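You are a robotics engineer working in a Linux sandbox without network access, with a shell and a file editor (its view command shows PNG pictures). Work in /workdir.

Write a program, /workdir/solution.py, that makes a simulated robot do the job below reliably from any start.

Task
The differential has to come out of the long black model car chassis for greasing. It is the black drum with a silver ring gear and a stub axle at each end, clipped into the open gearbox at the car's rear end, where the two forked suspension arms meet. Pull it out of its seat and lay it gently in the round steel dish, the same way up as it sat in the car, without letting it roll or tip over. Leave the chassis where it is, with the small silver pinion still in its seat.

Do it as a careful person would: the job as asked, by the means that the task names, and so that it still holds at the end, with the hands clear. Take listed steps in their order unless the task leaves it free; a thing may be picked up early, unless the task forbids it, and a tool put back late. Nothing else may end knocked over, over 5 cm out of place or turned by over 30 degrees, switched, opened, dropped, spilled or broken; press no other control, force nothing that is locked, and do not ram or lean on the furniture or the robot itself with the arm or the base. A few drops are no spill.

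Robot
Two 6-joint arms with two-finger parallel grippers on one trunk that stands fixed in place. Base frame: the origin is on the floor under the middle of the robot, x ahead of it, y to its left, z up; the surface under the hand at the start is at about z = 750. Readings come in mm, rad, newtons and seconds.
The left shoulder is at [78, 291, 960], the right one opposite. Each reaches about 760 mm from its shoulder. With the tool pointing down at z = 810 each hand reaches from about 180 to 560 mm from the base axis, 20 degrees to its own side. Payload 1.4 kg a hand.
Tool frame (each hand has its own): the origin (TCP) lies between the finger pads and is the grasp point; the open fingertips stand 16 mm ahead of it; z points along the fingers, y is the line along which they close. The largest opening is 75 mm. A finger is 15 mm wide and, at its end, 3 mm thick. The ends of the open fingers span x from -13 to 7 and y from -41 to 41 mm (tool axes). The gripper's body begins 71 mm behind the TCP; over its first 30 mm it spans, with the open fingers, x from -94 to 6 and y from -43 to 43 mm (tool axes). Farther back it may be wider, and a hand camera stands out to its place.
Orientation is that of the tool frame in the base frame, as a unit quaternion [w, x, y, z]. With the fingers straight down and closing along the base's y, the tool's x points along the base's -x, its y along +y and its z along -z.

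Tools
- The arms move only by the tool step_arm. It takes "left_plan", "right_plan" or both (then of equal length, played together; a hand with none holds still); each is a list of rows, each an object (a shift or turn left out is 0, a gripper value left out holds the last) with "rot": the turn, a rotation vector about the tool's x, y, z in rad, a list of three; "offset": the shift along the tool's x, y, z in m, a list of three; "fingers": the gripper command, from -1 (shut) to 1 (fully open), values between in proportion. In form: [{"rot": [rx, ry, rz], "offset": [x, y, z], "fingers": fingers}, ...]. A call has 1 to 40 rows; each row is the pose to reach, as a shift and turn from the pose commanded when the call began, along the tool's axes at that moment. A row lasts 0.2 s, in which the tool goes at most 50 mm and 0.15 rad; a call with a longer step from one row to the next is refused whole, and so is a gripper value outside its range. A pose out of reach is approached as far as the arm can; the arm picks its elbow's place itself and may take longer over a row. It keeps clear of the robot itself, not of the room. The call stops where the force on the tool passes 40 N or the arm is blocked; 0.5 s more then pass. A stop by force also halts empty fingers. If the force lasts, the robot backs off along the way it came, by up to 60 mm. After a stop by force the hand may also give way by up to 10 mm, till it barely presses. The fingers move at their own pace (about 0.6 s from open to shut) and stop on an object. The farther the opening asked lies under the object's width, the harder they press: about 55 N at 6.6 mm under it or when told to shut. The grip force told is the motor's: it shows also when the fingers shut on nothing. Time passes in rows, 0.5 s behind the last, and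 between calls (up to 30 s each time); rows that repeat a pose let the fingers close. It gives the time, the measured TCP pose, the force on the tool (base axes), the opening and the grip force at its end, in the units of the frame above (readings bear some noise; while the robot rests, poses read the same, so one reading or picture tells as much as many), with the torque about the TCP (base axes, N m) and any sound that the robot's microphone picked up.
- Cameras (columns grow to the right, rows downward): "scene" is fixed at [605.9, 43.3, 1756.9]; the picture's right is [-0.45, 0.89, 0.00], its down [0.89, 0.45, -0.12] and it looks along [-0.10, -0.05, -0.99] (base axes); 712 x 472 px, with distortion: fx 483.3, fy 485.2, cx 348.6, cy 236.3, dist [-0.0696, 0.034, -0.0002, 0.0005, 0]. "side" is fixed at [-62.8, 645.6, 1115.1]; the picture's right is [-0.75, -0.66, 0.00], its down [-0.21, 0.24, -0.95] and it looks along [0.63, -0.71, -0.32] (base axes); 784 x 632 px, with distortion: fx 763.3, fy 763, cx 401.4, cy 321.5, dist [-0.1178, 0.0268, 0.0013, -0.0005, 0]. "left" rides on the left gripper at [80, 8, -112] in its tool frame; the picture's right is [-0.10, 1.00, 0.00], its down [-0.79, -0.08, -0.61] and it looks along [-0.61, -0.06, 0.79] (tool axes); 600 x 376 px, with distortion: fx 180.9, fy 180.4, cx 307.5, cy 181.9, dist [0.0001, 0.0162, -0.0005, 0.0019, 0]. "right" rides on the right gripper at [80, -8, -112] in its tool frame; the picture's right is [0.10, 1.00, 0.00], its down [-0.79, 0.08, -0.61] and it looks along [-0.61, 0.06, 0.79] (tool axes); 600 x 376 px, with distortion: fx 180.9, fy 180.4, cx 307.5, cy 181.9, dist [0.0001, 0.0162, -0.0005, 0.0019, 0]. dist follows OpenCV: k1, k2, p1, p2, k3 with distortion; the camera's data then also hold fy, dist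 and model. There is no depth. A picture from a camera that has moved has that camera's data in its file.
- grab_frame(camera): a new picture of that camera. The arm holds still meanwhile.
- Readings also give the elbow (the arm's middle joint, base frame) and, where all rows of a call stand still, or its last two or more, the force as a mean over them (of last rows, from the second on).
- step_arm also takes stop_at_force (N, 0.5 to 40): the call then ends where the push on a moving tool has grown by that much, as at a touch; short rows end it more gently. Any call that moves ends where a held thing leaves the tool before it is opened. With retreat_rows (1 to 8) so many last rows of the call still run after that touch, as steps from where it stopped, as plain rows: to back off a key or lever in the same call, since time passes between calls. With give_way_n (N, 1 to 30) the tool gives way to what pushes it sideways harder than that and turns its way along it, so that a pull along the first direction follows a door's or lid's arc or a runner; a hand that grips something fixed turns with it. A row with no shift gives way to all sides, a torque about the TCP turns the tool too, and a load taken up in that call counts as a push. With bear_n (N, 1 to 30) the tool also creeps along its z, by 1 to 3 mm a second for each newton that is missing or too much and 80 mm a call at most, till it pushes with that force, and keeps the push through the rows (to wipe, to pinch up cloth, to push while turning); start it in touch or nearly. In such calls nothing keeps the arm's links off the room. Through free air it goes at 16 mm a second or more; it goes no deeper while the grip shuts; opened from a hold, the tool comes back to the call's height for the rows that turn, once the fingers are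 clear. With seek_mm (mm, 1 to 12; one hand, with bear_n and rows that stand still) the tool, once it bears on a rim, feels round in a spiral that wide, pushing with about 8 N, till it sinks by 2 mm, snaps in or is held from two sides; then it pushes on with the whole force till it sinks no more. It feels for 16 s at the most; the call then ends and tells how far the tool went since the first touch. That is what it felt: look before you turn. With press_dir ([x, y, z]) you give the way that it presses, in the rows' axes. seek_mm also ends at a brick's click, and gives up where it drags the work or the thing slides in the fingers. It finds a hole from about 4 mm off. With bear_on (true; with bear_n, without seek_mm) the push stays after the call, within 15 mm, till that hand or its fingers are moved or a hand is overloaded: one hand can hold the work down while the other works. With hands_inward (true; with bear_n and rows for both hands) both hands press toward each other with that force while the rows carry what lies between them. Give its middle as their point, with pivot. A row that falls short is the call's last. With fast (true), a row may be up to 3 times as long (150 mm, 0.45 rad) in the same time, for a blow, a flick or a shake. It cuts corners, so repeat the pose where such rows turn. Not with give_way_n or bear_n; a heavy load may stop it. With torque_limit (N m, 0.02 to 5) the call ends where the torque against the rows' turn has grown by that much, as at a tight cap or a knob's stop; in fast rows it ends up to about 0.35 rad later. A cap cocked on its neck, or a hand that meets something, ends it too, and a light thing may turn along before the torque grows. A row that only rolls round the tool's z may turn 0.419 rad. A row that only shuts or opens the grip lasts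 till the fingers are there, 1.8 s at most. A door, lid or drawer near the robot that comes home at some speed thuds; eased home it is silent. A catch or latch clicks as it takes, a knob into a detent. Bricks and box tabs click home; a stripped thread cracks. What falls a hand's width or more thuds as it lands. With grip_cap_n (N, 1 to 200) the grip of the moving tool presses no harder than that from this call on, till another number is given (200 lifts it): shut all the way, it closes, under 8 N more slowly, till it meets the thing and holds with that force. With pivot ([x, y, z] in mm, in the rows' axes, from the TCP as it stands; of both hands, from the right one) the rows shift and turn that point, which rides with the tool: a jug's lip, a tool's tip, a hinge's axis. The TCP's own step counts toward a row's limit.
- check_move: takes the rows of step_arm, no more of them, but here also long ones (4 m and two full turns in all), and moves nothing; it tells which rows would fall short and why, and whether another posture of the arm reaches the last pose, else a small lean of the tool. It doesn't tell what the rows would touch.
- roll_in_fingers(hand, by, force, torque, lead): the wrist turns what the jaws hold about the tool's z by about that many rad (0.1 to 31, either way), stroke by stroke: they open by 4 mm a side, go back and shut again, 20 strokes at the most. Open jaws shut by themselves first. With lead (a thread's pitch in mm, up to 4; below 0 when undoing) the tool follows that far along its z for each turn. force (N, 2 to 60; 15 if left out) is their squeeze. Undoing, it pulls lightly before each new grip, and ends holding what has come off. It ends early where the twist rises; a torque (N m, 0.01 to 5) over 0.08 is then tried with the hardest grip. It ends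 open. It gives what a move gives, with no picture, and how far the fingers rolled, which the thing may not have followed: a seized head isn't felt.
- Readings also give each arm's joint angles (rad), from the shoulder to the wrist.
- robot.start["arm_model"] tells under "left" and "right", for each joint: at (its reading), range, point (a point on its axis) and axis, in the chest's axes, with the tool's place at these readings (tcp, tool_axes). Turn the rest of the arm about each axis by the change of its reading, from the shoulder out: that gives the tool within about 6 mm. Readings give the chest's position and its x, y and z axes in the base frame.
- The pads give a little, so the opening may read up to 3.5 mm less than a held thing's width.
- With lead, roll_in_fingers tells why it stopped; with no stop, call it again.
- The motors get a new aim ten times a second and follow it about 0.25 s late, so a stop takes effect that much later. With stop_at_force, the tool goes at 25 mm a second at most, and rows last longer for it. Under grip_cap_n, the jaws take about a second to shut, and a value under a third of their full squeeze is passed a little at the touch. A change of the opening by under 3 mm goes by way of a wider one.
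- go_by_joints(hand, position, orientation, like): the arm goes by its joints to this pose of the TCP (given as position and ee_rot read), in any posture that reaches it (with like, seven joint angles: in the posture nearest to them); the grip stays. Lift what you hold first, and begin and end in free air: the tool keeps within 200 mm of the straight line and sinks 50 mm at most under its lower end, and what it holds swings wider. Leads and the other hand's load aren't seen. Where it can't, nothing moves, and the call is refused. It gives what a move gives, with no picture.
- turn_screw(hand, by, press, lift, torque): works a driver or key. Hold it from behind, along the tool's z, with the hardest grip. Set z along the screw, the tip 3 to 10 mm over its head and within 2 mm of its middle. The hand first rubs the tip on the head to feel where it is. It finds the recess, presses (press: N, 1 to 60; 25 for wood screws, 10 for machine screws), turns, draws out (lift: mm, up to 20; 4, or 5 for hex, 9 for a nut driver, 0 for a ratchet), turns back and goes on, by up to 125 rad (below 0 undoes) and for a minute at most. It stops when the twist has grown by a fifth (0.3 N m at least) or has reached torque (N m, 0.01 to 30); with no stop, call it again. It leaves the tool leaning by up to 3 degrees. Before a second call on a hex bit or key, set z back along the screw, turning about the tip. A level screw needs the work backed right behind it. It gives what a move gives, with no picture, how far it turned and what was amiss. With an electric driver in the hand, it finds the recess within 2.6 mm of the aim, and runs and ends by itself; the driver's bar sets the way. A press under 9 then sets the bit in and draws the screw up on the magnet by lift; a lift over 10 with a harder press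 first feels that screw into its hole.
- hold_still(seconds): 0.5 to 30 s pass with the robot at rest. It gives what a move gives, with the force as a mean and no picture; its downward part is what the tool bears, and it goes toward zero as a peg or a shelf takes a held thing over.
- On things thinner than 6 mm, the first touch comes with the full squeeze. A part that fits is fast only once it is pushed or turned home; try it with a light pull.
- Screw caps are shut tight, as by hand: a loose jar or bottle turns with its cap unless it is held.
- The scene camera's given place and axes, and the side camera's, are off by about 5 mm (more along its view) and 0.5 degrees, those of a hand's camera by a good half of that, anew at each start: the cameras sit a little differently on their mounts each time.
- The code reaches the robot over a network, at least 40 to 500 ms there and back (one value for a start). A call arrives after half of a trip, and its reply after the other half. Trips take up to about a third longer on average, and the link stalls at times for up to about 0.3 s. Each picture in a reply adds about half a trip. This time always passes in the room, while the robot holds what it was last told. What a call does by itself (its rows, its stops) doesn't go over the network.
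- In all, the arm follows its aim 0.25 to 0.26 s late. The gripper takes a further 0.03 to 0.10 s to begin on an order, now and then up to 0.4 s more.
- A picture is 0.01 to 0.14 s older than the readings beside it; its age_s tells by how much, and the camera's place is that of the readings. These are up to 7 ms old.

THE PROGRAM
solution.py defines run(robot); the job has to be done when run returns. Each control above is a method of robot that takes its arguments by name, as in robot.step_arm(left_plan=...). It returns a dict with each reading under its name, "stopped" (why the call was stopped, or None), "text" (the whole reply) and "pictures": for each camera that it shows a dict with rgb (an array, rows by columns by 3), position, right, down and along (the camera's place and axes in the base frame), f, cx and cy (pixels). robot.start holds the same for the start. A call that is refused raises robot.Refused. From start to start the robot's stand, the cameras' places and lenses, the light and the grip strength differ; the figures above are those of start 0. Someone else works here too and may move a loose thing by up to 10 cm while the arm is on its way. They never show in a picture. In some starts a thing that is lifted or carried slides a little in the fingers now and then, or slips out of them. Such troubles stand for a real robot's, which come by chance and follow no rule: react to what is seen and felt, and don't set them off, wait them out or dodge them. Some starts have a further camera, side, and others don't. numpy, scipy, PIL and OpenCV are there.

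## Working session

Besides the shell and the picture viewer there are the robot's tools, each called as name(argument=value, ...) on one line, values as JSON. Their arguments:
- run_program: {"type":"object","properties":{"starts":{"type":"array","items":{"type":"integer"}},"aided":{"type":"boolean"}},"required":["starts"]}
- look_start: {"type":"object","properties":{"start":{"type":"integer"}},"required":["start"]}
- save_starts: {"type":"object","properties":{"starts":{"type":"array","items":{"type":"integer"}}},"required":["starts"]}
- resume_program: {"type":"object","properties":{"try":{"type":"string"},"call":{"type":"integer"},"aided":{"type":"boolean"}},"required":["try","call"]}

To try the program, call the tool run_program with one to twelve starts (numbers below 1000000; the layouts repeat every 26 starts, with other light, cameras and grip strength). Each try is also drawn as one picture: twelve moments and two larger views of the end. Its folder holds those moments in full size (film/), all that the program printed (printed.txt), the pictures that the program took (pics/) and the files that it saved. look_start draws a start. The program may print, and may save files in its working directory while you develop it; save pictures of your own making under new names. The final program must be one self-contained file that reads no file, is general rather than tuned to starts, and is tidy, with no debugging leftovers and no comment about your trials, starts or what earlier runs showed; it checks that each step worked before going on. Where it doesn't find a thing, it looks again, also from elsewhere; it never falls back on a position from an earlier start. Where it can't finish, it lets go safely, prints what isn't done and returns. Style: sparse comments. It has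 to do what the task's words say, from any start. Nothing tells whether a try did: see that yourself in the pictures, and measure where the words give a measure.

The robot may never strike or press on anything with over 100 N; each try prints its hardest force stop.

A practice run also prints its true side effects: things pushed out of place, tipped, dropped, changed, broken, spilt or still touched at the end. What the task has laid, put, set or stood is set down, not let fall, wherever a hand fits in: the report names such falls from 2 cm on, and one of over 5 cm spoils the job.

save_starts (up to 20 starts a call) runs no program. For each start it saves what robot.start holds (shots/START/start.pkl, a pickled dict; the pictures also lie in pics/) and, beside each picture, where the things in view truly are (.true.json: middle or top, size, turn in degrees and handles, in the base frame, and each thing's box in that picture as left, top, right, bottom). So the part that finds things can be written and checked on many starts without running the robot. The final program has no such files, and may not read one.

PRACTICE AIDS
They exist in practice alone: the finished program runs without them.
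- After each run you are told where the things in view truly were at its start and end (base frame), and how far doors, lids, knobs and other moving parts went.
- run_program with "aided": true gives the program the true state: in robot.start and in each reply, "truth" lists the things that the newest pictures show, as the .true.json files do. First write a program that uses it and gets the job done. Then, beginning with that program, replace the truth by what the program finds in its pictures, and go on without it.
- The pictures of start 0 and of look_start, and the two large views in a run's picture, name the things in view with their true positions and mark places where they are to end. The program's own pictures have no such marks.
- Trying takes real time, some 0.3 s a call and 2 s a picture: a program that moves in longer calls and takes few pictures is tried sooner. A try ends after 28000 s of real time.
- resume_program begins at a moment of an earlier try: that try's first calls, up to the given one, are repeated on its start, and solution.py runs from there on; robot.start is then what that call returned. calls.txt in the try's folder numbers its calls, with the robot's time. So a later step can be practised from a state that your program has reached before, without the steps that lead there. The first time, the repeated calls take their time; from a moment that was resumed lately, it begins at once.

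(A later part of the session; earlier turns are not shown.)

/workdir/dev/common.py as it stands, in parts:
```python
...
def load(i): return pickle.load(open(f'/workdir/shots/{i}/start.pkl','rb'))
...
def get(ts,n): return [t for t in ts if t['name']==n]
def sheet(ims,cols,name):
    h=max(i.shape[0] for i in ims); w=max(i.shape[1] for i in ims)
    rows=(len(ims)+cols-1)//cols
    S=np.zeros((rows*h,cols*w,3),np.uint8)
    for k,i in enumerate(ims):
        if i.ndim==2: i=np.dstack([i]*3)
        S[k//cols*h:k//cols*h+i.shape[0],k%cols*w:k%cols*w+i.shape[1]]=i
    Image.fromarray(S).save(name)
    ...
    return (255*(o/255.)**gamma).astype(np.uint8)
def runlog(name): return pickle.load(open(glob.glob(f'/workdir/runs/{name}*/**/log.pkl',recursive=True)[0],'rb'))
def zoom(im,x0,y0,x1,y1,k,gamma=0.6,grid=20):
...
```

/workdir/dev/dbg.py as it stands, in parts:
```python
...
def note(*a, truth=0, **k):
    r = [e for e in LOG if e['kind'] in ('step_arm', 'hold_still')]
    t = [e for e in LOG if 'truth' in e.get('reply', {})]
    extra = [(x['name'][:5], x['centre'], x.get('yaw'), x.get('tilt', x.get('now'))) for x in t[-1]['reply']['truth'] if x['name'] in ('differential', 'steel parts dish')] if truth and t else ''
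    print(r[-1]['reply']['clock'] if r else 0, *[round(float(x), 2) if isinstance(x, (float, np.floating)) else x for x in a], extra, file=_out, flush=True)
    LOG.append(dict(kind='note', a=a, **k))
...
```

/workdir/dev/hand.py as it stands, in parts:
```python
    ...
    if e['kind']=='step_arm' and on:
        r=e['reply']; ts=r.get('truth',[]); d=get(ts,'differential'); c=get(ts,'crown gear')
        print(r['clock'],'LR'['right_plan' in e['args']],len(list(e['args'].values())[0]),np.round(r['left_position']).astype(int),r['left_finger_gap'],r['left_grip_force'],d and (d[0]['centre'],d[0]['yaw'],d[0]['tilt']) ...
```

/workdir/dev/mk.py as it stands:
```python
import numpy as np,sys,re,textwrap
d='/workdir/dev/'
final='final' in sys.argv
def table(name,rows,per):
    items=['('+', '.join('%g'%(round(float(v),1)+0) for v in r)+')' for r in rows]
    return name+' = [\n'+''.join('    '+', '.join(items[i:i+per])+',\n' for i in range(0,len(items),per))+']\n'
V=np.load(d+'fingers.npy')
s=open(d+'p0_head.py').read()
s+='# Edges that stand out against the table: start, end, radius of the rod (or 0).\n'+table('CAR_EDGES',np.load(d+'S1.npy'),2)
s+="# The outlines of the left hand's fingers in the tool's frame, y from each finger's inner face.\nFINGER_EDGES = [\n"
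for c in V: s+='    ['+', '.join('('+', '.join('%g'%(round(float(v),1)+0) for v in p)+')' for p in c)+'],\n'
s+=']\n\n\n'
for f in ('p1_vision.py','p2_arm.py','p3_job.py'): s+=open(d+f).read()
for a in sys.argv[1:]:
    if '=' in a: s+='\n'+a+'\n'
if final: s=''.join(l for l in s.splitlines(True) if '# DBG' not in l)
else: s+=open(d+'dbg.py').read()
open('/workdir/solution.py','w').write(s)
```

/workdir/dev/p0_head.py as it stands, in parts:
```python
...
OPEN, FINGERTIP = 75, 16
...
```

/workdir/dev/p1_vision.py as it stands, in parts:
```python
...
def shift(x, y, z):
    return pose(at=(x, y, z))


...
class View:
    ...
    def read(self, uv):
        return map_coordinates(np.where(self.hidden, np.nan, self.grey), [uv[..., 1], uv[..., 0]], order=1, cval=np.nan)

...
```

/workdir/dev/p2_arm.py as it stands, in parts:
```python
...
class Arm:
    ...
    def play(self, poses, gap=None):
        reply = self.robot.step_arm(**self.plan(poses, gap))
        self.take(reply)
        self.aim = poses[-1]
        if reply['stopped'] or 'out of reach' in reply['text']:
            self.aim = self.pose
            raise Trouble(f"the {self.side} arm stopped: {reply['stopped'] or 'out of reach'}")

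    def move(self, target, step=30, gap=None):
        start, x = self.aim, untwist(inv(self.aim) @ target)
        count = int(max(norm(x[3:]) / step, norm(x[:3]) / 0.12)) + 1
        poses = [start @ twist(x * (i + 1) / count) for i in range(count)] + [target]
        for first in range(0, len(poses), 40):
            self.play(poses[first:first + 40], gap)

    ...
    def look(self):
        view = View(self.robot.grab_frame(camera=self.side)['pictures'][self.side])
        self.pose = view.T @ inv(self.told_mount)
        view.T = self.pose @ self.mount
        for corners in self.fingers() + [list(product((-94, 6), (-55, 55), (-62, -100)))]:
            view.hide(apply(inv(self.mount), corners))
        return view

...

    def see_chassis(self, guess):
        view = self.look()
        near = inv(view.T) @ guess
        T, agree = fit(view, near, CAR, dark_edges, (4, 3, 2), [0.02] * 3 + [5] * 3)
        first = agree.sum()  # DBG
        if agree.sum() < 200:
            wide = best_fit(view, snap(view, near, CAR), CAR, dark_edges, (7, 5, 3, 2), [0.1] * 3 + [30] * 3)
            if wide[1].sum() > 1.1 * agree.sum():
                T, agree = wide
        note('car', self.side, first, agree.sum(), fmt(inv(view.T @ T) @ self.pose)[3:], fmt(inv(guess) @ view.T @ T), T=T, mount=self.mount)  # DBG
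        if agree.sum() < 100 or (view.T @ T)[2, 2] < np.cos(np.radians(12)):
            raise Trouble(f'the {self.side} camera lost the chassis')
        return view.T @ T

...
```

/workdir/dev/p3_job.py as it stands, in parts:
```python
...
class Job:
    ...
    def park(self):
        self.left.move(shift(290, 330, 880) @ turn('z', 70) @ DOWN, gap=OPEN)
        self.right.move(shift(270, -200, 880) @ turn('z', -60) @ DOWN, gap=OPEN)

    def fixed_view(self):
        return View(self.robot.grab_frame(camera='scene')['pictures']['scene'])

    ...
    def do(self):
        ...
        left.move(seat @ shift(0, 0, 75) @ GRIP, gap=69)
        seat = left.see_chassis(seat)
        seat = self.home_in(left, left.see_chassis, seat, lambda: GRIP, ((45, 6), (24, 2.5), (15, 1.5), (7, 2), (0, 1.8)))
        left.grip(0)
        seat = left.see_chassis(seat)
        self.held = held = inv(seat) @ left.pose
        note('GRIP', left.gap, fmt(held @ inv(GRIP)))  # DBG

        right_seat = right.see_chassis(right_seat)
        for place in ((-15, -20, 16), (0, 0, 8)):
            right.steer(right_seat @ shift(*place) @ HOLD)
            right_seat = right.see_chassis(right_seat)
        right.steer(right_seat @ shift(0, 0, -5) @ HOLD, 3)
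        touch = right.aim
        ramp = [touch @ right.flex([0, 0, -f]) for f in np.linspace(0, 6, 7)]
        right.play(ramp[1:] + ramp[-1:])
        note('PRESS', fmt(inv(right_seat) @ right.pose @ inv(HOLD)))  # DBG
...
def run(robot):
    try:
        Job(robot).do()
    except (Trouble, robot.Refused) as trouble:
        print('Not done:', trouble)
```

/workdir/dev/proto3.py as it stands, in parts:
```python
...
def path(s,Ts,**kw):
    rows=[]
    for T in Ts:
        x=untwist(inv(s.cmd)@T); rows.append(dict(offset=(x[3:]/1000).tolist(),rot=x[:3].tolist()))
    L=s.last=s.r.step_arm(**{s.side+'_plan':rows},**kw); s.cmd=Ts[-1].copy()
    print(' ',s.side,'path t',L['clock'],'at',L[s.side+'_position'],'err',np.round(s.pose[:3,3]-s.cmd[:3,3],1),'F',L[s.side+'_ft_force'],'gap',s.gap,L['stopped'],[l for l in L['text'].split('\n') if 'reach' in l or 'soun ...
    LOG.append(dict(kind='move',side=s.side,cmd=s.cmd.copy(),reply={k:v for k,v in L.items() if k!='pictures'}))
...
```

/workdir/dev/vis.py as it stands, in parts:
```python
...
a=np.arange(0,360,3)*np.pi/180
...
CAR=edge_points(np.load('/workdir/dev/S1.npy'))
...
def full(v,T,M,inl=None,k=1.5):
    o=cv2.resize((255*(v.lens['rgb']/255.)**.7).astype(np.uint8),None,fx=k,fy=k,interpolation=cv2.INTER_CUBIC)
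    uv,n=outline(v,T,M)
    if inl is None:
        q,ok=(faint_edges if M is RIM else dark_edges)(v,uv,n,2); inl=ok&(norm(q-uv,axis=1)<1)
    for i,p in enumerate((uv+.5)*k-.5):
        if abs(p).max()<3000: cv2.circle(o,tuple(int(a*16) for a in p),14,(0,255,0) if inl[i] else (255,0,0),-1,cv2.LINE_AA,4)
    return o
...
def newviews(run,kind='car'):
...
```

View /workdir/runs/014_start4/film.png

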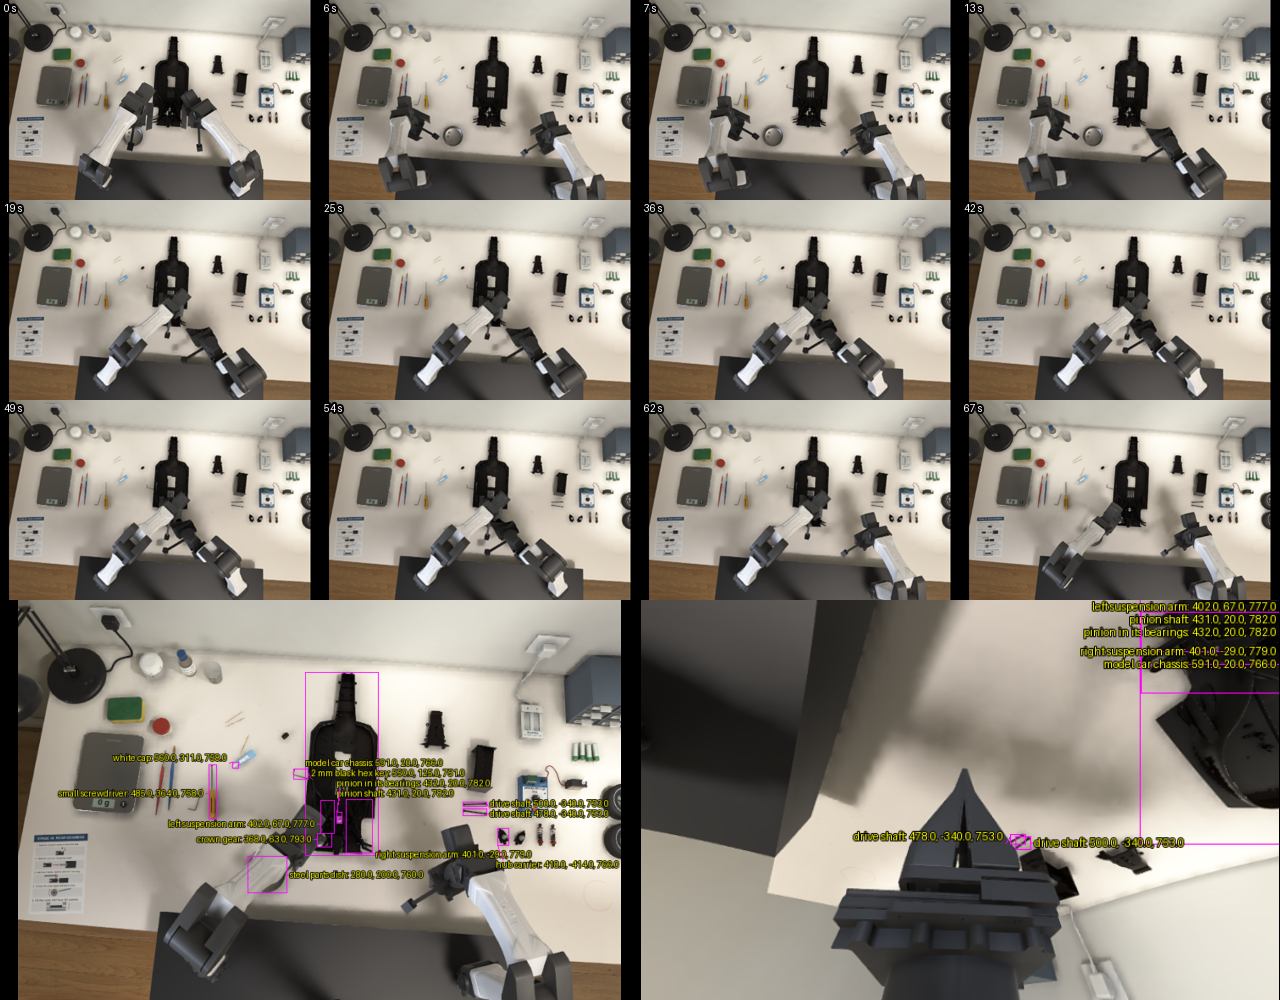

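```bash
cd /workdir/dev; cat > t.py <<'E'
from vis import *
ims=[]
for run in ('014_start2','014_start3'):
    V=[x for x in newviews(run) if x[1]=='right']
    for r,cam,v,T in V[:2] if run=='014_start2' else V[2:]:
        o=full(v,T,CAR,k=3.2)[:620,480:1440]; ims.append(o)
sheet(ims,2,'a.png')
E
python3 t.py; grep -h "car right" ../runs/014_start*/notes.txt | cut -c1-100; cat ba1.py
```

```text
8.8 car right 285 285 [-54.7, -29.6, 104.5] [-0.8, 1.1, -0.3, -4.2, -1.5, -1.0] 
22.6 car right 125 125 [-81.0, -95.8, 45.0] [-0.7, 0.4, 0.2, -1.0, -0.8, -0.6] 
24.9 car right 134 134 [-62.7, -30.2, 25.3] [0.5, -0.4, -0.1, -1.6, 0.5, 2.5] 
26.5 car right 124 124 [-47.8, -6.9, 21.0] [0.5, 0.1, 0.1, 0.4, 0.1, 0.1] 
9.7 car right 63 233 [-50.4, -28.0, 80.4] [2.3, -2.5, -0.1, -5.9, 2.4, 23.7] 
30.4 car right 90 90 [-75.7, -91.3, 46.0] [-1.3, -0.1, 0.2, -2.5, -4.0, 2.0] 
9.9 car right 86 283 [-55.1, -41.5, 93.2] [1.8, 0.1, -1.3, -3.3, 12.4, 11.5] 
29.8 car right 117 117 [-81.4, -93.8, 45.5] [-0.8, 0.4, -0.1, 1.0, -2.5, 0.4] 
33.0 car right 133 133 [-60.4, -31.3, 30.0] [0.5, -0.3, -0.1, -2.1, 2.1, -0.8] 
35.1 car right 124 124 [-47.1, -8.0, 20.1] [0.2, -0.2, 0.1, 0.1, -0.1, -0.4] 
10.4 car right 53 275 [-55.1, -36.1, 98.7] [1.5, 1.3, 1.0, -2.5, 11.0, 7.2] 
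29.8 car right 135 135 [-83.9, -94.5, 43.5] [-0.6, 0.0, 0.2, -0.9, -2.4, 0.9] 
33.5 car right 132 132 [-63.0, -28.5, 30.4] [0.3, -0.1, -0.1, 1.4, 0.2, -2.1] 
35.7 car right 138 138 [-49.7, -7.6, 17.7] [0.2, -0.1, 0.1, 1.8, -1.2, -0.0] 
from common import *; from trk import *
import sys
from scipy.sparse import lil_matrix
def bundle(S,views,iters=3,sig=1.5,prior=None,fixw=None,ratio=0.55,step=2.5,reach=3,rsig=0.5,shift=None):
    """views: list of dict(v,T,Tp,sig,hide,...)"""
    S0=S.copy() if prior is None else prior; S=S.copy(); nS=S.size; nv=len(views)
    Wm=np.tile(np.r_[[1/sig**2]*6,1/rsig**2],len(S)).reshape(S.shape); Wm[S0[:,6]==0,6]=1e6
    if fixw is not None: Wm=Wm+fixw
    for it in range(iters):
        P,Tn,Rr,I,U=sample(S,step); N=nS+7*nv; H=np.zeros((N,N)); g=np.zeros(N); rs=[]; per=np.zeros((len(S),3))
        for k,e in enumerate(views):
            v=e['v']; Pk=P if shift is None else P+shift(e,P)
            T,info=fit(v,e['T'],(Pk,Tn,Rr),reaches=(reach,2) if it==0 else (2,),sig=e['sig'],Tp=e['Tp'],ratio=ratio,hide=e.get('hide')); e['T']=T; e['info']=info
            uv,n=edges(v,T,Pk,Tn,Rr); q,ok=search(v,uv,n,reach,ratio,e.get('hide'))
            f=lambda T,P,Rr:((edges(v,T,P,Tn,Rr)[0]-q)*n).sum(1)
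            r=f(T,Pk,Rr); x=np.r_[untwist(inv(e['Tp'])@T),info['bias']]
            J=np.zeros((len(P),nS+7)); ii=np.arange(len(P))
            for a in range(3):
                d=(f(T,Pk+np.eye(3)[a]*0.01,Rr)-r)/0.01; J[ii,I*7+a]=d*(1-U); J[ii,I*7+3+a]=d*U
            J[ii,I*7+6]=(f(T,Pk,Rr+0.01)-r)/0.01
            for a in range(6):
                h=1e-4 if a<3 else 1e-2; J[:,nS+a]=(f(e['Tp']@twist(x[:6]+np.eye(6)[a]*h),Pk,Rr)-r)/h
            J[:,nS+6]=1; r=r+x[6]; w=ok/(1+(r/(1.2 if it<2 else 0.6))**2)**2/0.5**2*e.get('w',1); r=np.where(ok,r,0)
            idx=np.r_[np.arange(nS),nS+7*k+np.arange(7)]
            H[np.ix_(idx,idx)]+=J.T@(J*w[:,None]); g[idx]+=J.T@(w*r)
            W=1/np.r_[e['sig'],0.3]**2; j=idx[nS:]; H[j,j]+=W; g[j]+=W*x; e['x']=x
            rs.append(r[ok]); np.add.at(per,I,np.stack([ok*1.,ok&(abs(r)<0.8),np.where(abs(r)<2,r*r,0)],1))
        j=np.arange(nS); H[j,j]+=Wm.ravel(); g[j]+=(Wm*(S-S0)).ravel()
        d=-np.linalg.solve(H,g); S+=d[:nS].reshape(S.shape)
        for k,e in enumerate(views): e['T']=e['Tp']@twist(e['x'][:6]+d[nS+7*k:nS+7*k+6])
        r=np.concatenate(rs); print(it,'median',np.median(abs(r)).round(3),'inl',(abs(r)<0.8).mean().round(3),flush=True)
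    return S,per
if __name__=='__main__':
    S=np.load('S0.npy'); M=sample(S); views=[]
    for run,st in (('002',0),('003_start0',0),('003_start1',1),('003_start2',2),('003_start3',3)):
        D=get(truth(st),'differential')[0]['centre']
        for e in runlog(run):
            if e['cam']=='side' or e['tag'].startswith('cal') or e['tag'] in('dish','s','v6','v7','v8','r1','r2'): continue
            v=View(e['reply']['pictures'][e['cam']]); Tp=inv(v.T)@pose(p=D)
            T=coarse(v,Tp,M); T,info=fit(v,T,M); T,info=fit(v,T,M,reaches=(3,2))
            print(run,e['tag'],info['inl'].sum(),np.round(untwist(inv(Tp)@T)*([57.3]*3+[1]*3),1))
            if info['inl'].sum()>70: views.append(dict(v=v,T=T,Tp=Tp,sig=(0.1,0.1,0.1,30,30,30),name=run+e['tag']))
    for st in range(13):
        D=get(truth(st),'differential')[0]['centre']
        v=View(load(st)['pictures']['scene']); Tp=inv(v.T)@pose(p=D)
        T=coarse(v,Tp,M,span=10,yaws=[0],scales=[1]); T,info=fit(v,T,M,reaches=(3,2,2),sig=(0.006,0.006,0.006,8,8,6))
        print('scene',st,info['inl'].sum(),np.round(untwist(inv(Tp)@T)*([57.3]*3+[1]*3),1))
        views.append(dict(v=v,T=T,Tp=Tp,sig=(0.006,0.006,0.006,8,8,6),name='scene%d'%st,w=0.3))
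    S,per=bundle(S,views,iters=6)
    np.set_printoptions(suppress=True,linewidth=150); print(np.c_[S.round(1),per[:,0],(per[:,1]/per[:,0]).round(2),np.sqrt(per[:,2]/per[:,0]).round(2)])
    for e in views: print(e['name'],e['info']['inl'].sum(),np.round(untwist(inv(e['Tp'])@e['T'])*([57.3]*3+[1]*3),1),round(e['info']['bias'],2))
    np.save('S1.npy',S); pickle.dump(views,open('views1.pkl','wb'))
```

View /workdir/dev/a.png

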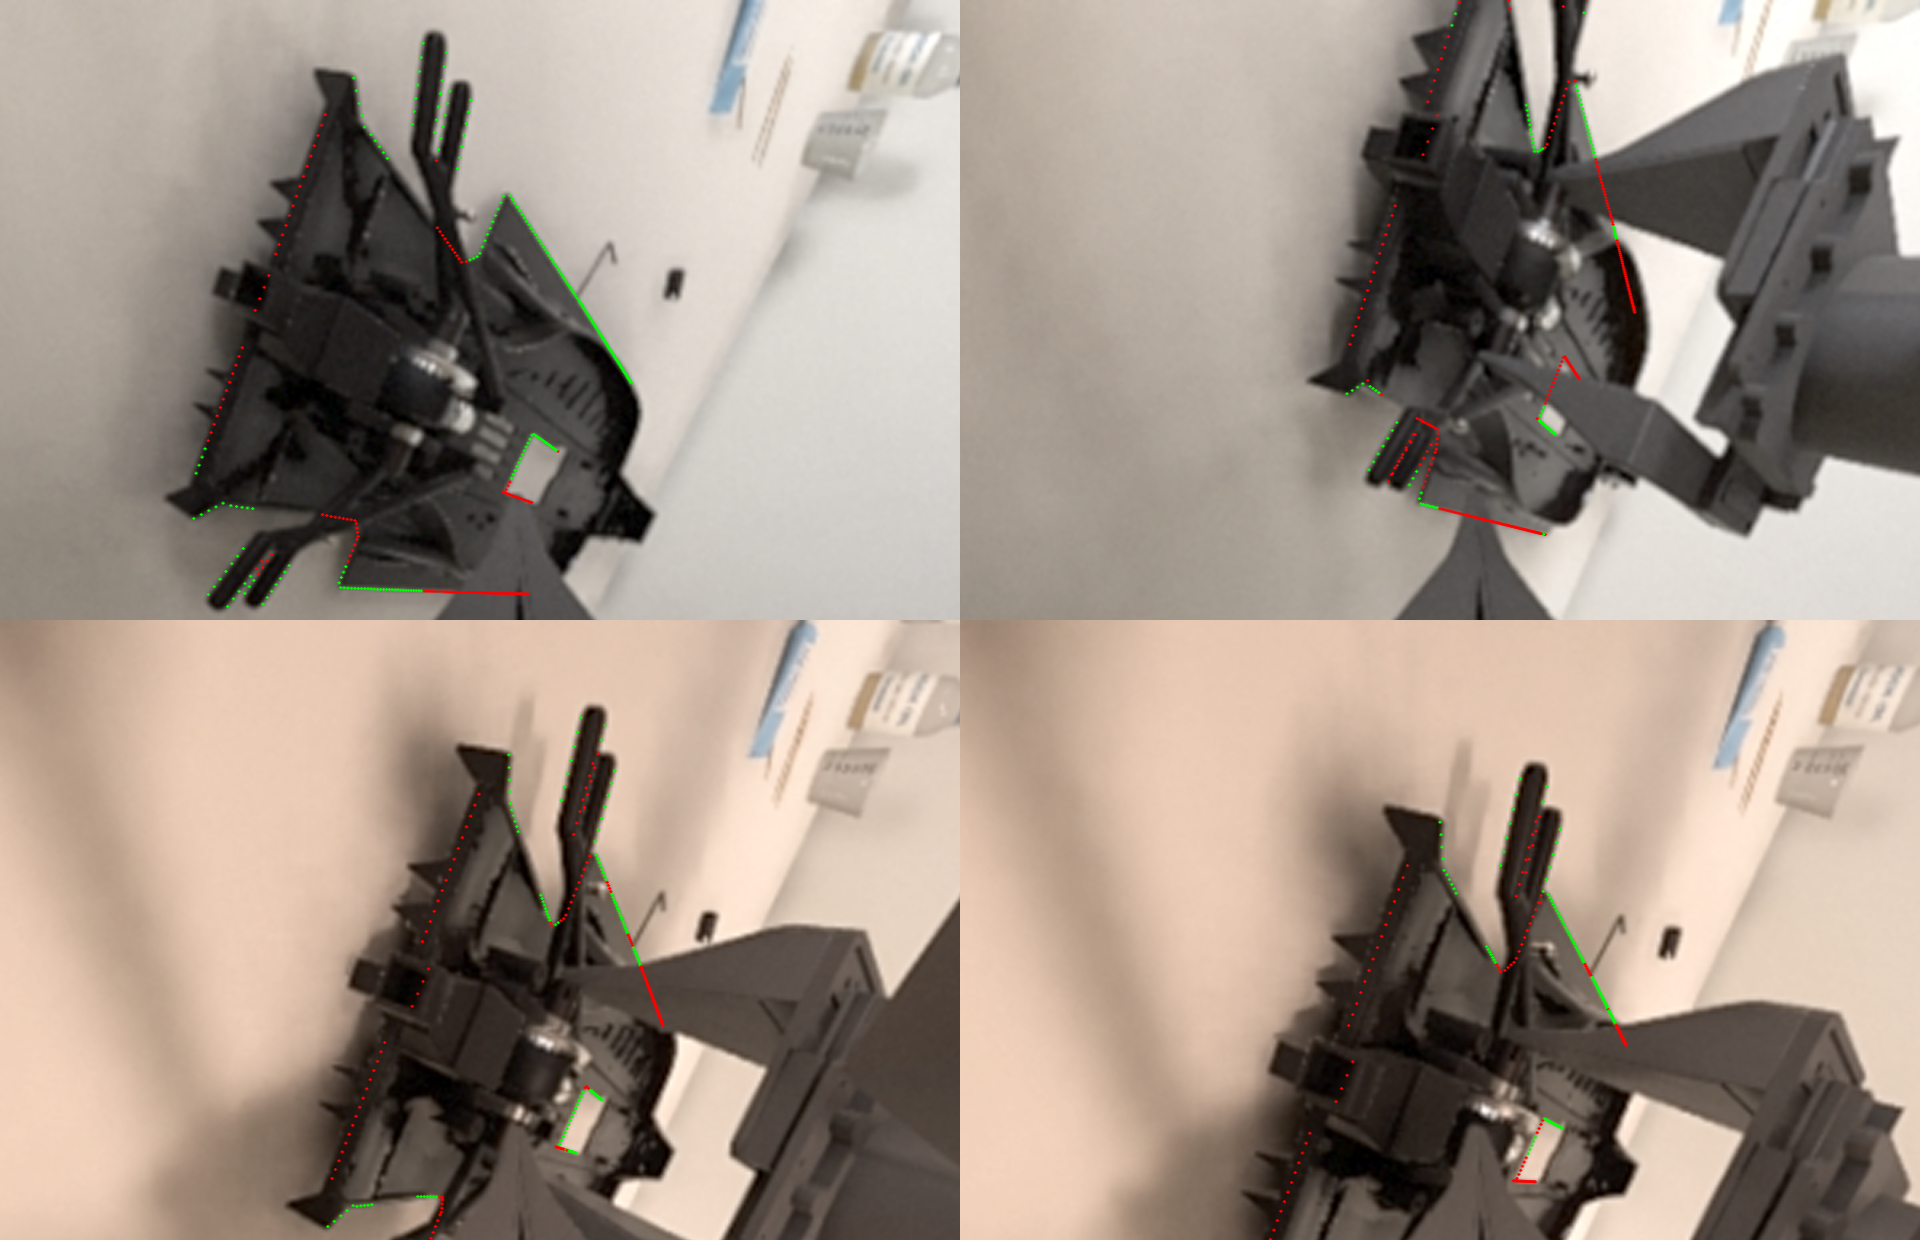

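```bash
cd /workdir/dev; python3 - <<'E'
s=open('p2_arm.py').read()
s=s.replace("def see_chassis(self, guess):","def see_chassis(self, guess, need=130):").replace("agree.sum() < 100 or","agree.sum() < need or")
open('p2_arm.py','w').write(s)
s=open('p3_job.py').read()
s=s.replace("right.see_chassis(right_seat)","right.see_chassis(right_seat, 70)")
s=s.replace("""    try:
        Job(robot).do()
    except (Trouble, robot.Refused) as trouble:
        print('Not done:', trouble)
""","""    job = Job(robot)
    try:
        job.do()
    except (Trouble, robot.Refused) as trouble:
        print('Not done:', trouble)
        if job.left.gap < 50:
            job.left.move(shift(0, 0, 40) @ job.left.aim, gap=OPEN)
            job.left.look()
            job.park()
            job.left.look()
            job.fixed_view()
""")
open('p3_job.py','w').write(s)
E
python3 mk.py
cat > summ.py <<'E'
from vis import *
import sys,os,re
def key(p): return [int(x) for x in re.findall(r'\d+',os.path.basename(p))]
for d in sorted(sum((glob.glob('/workdir/runs/%s*'%a) for a in sys.argv[1:]),[]),key=key):
    L=pickle.load(open(d+'/log.pkl','rb')); ts=[e['reply']['truth'] for e in L if 'truth' in e.get('reply',{})]
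    def lastof(n):
        for t in ts[::-1]:
            if get(t,n): return get(t,n)[0]
    N=[e['a'] for e in L if e['kind']=='note']
    g=[a for a in N if a[0]=='GRIP']; df=[a for a in N if a[0]=='diff']
    o=os.path.basename(d)+' t=%d'%[e['reply']['clock'] for e in L if e['kind']=='step_arm'][-1]
    if g: o+=' grip %s'%g[0][2][3:]
    if ts:
        D,S,C=lastof('differential'),lastof('steel parts dish'),lastof('crown gear'); S0=get(ts[0],'steel parts dish')[0]
        o+=' diff-dish %s yaw %d tilt %d gear %.0f dishmoved %s'%(np.subtract(D['centre'],S['centre']).astype(int),D['yaw'],D['tilt'],C['now'],np.subtract(S['centre'],S0['centre']).astype(int)[:2])
    print(o,[a[1] for a in N if a[0]=='yaw'],'low',[(a[1].round(1).item(),a[2]) for a in N if a[0]=='lower'][-1:],'last',df and (int(df[-1][1]),df[-1][2][2:5]),open(d+'/printed.txt').read().strip()[:90])
E
python3 summ.py 014
```

```text
014_start1 t=79 grip [0.9, 1.2, -0.5] diff-dish [ 4 -3  8] yaw -149 tilt 18 gear 5 dishmoved [1 0] [-60] low [(1.3, 2)] last (40, [0.1, 0.3, -2.3]) 
014_start2 t=30 grip [-0.1, 1.2, -1.1] diff-dish [ 126 -179   22] yaw -90 tilt 0 gear 0 dishmoved [0 0] [] low [] last [] Not done: the right camera lost the chassis
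014_start3 t=92 grip [-0.3, 1.1, 1.3] diff-dish [0 1 8] yaw -90 tilt 17 gear 1 dishmoved [0 0] [0] low [(1.2, 2)] last (61, [-0.5, 0.7, -2.1]) 
014_start4 t=66 grip [0.1, 1.2, -0.6] diff-dish [  87 -139   31] yaw -107 tilt 47 gear 6 dishmoved [0 0] [-60] low [] last [] Not done: the left arm stopped: stopped in row 10 (left hand): the held thing left the too
```

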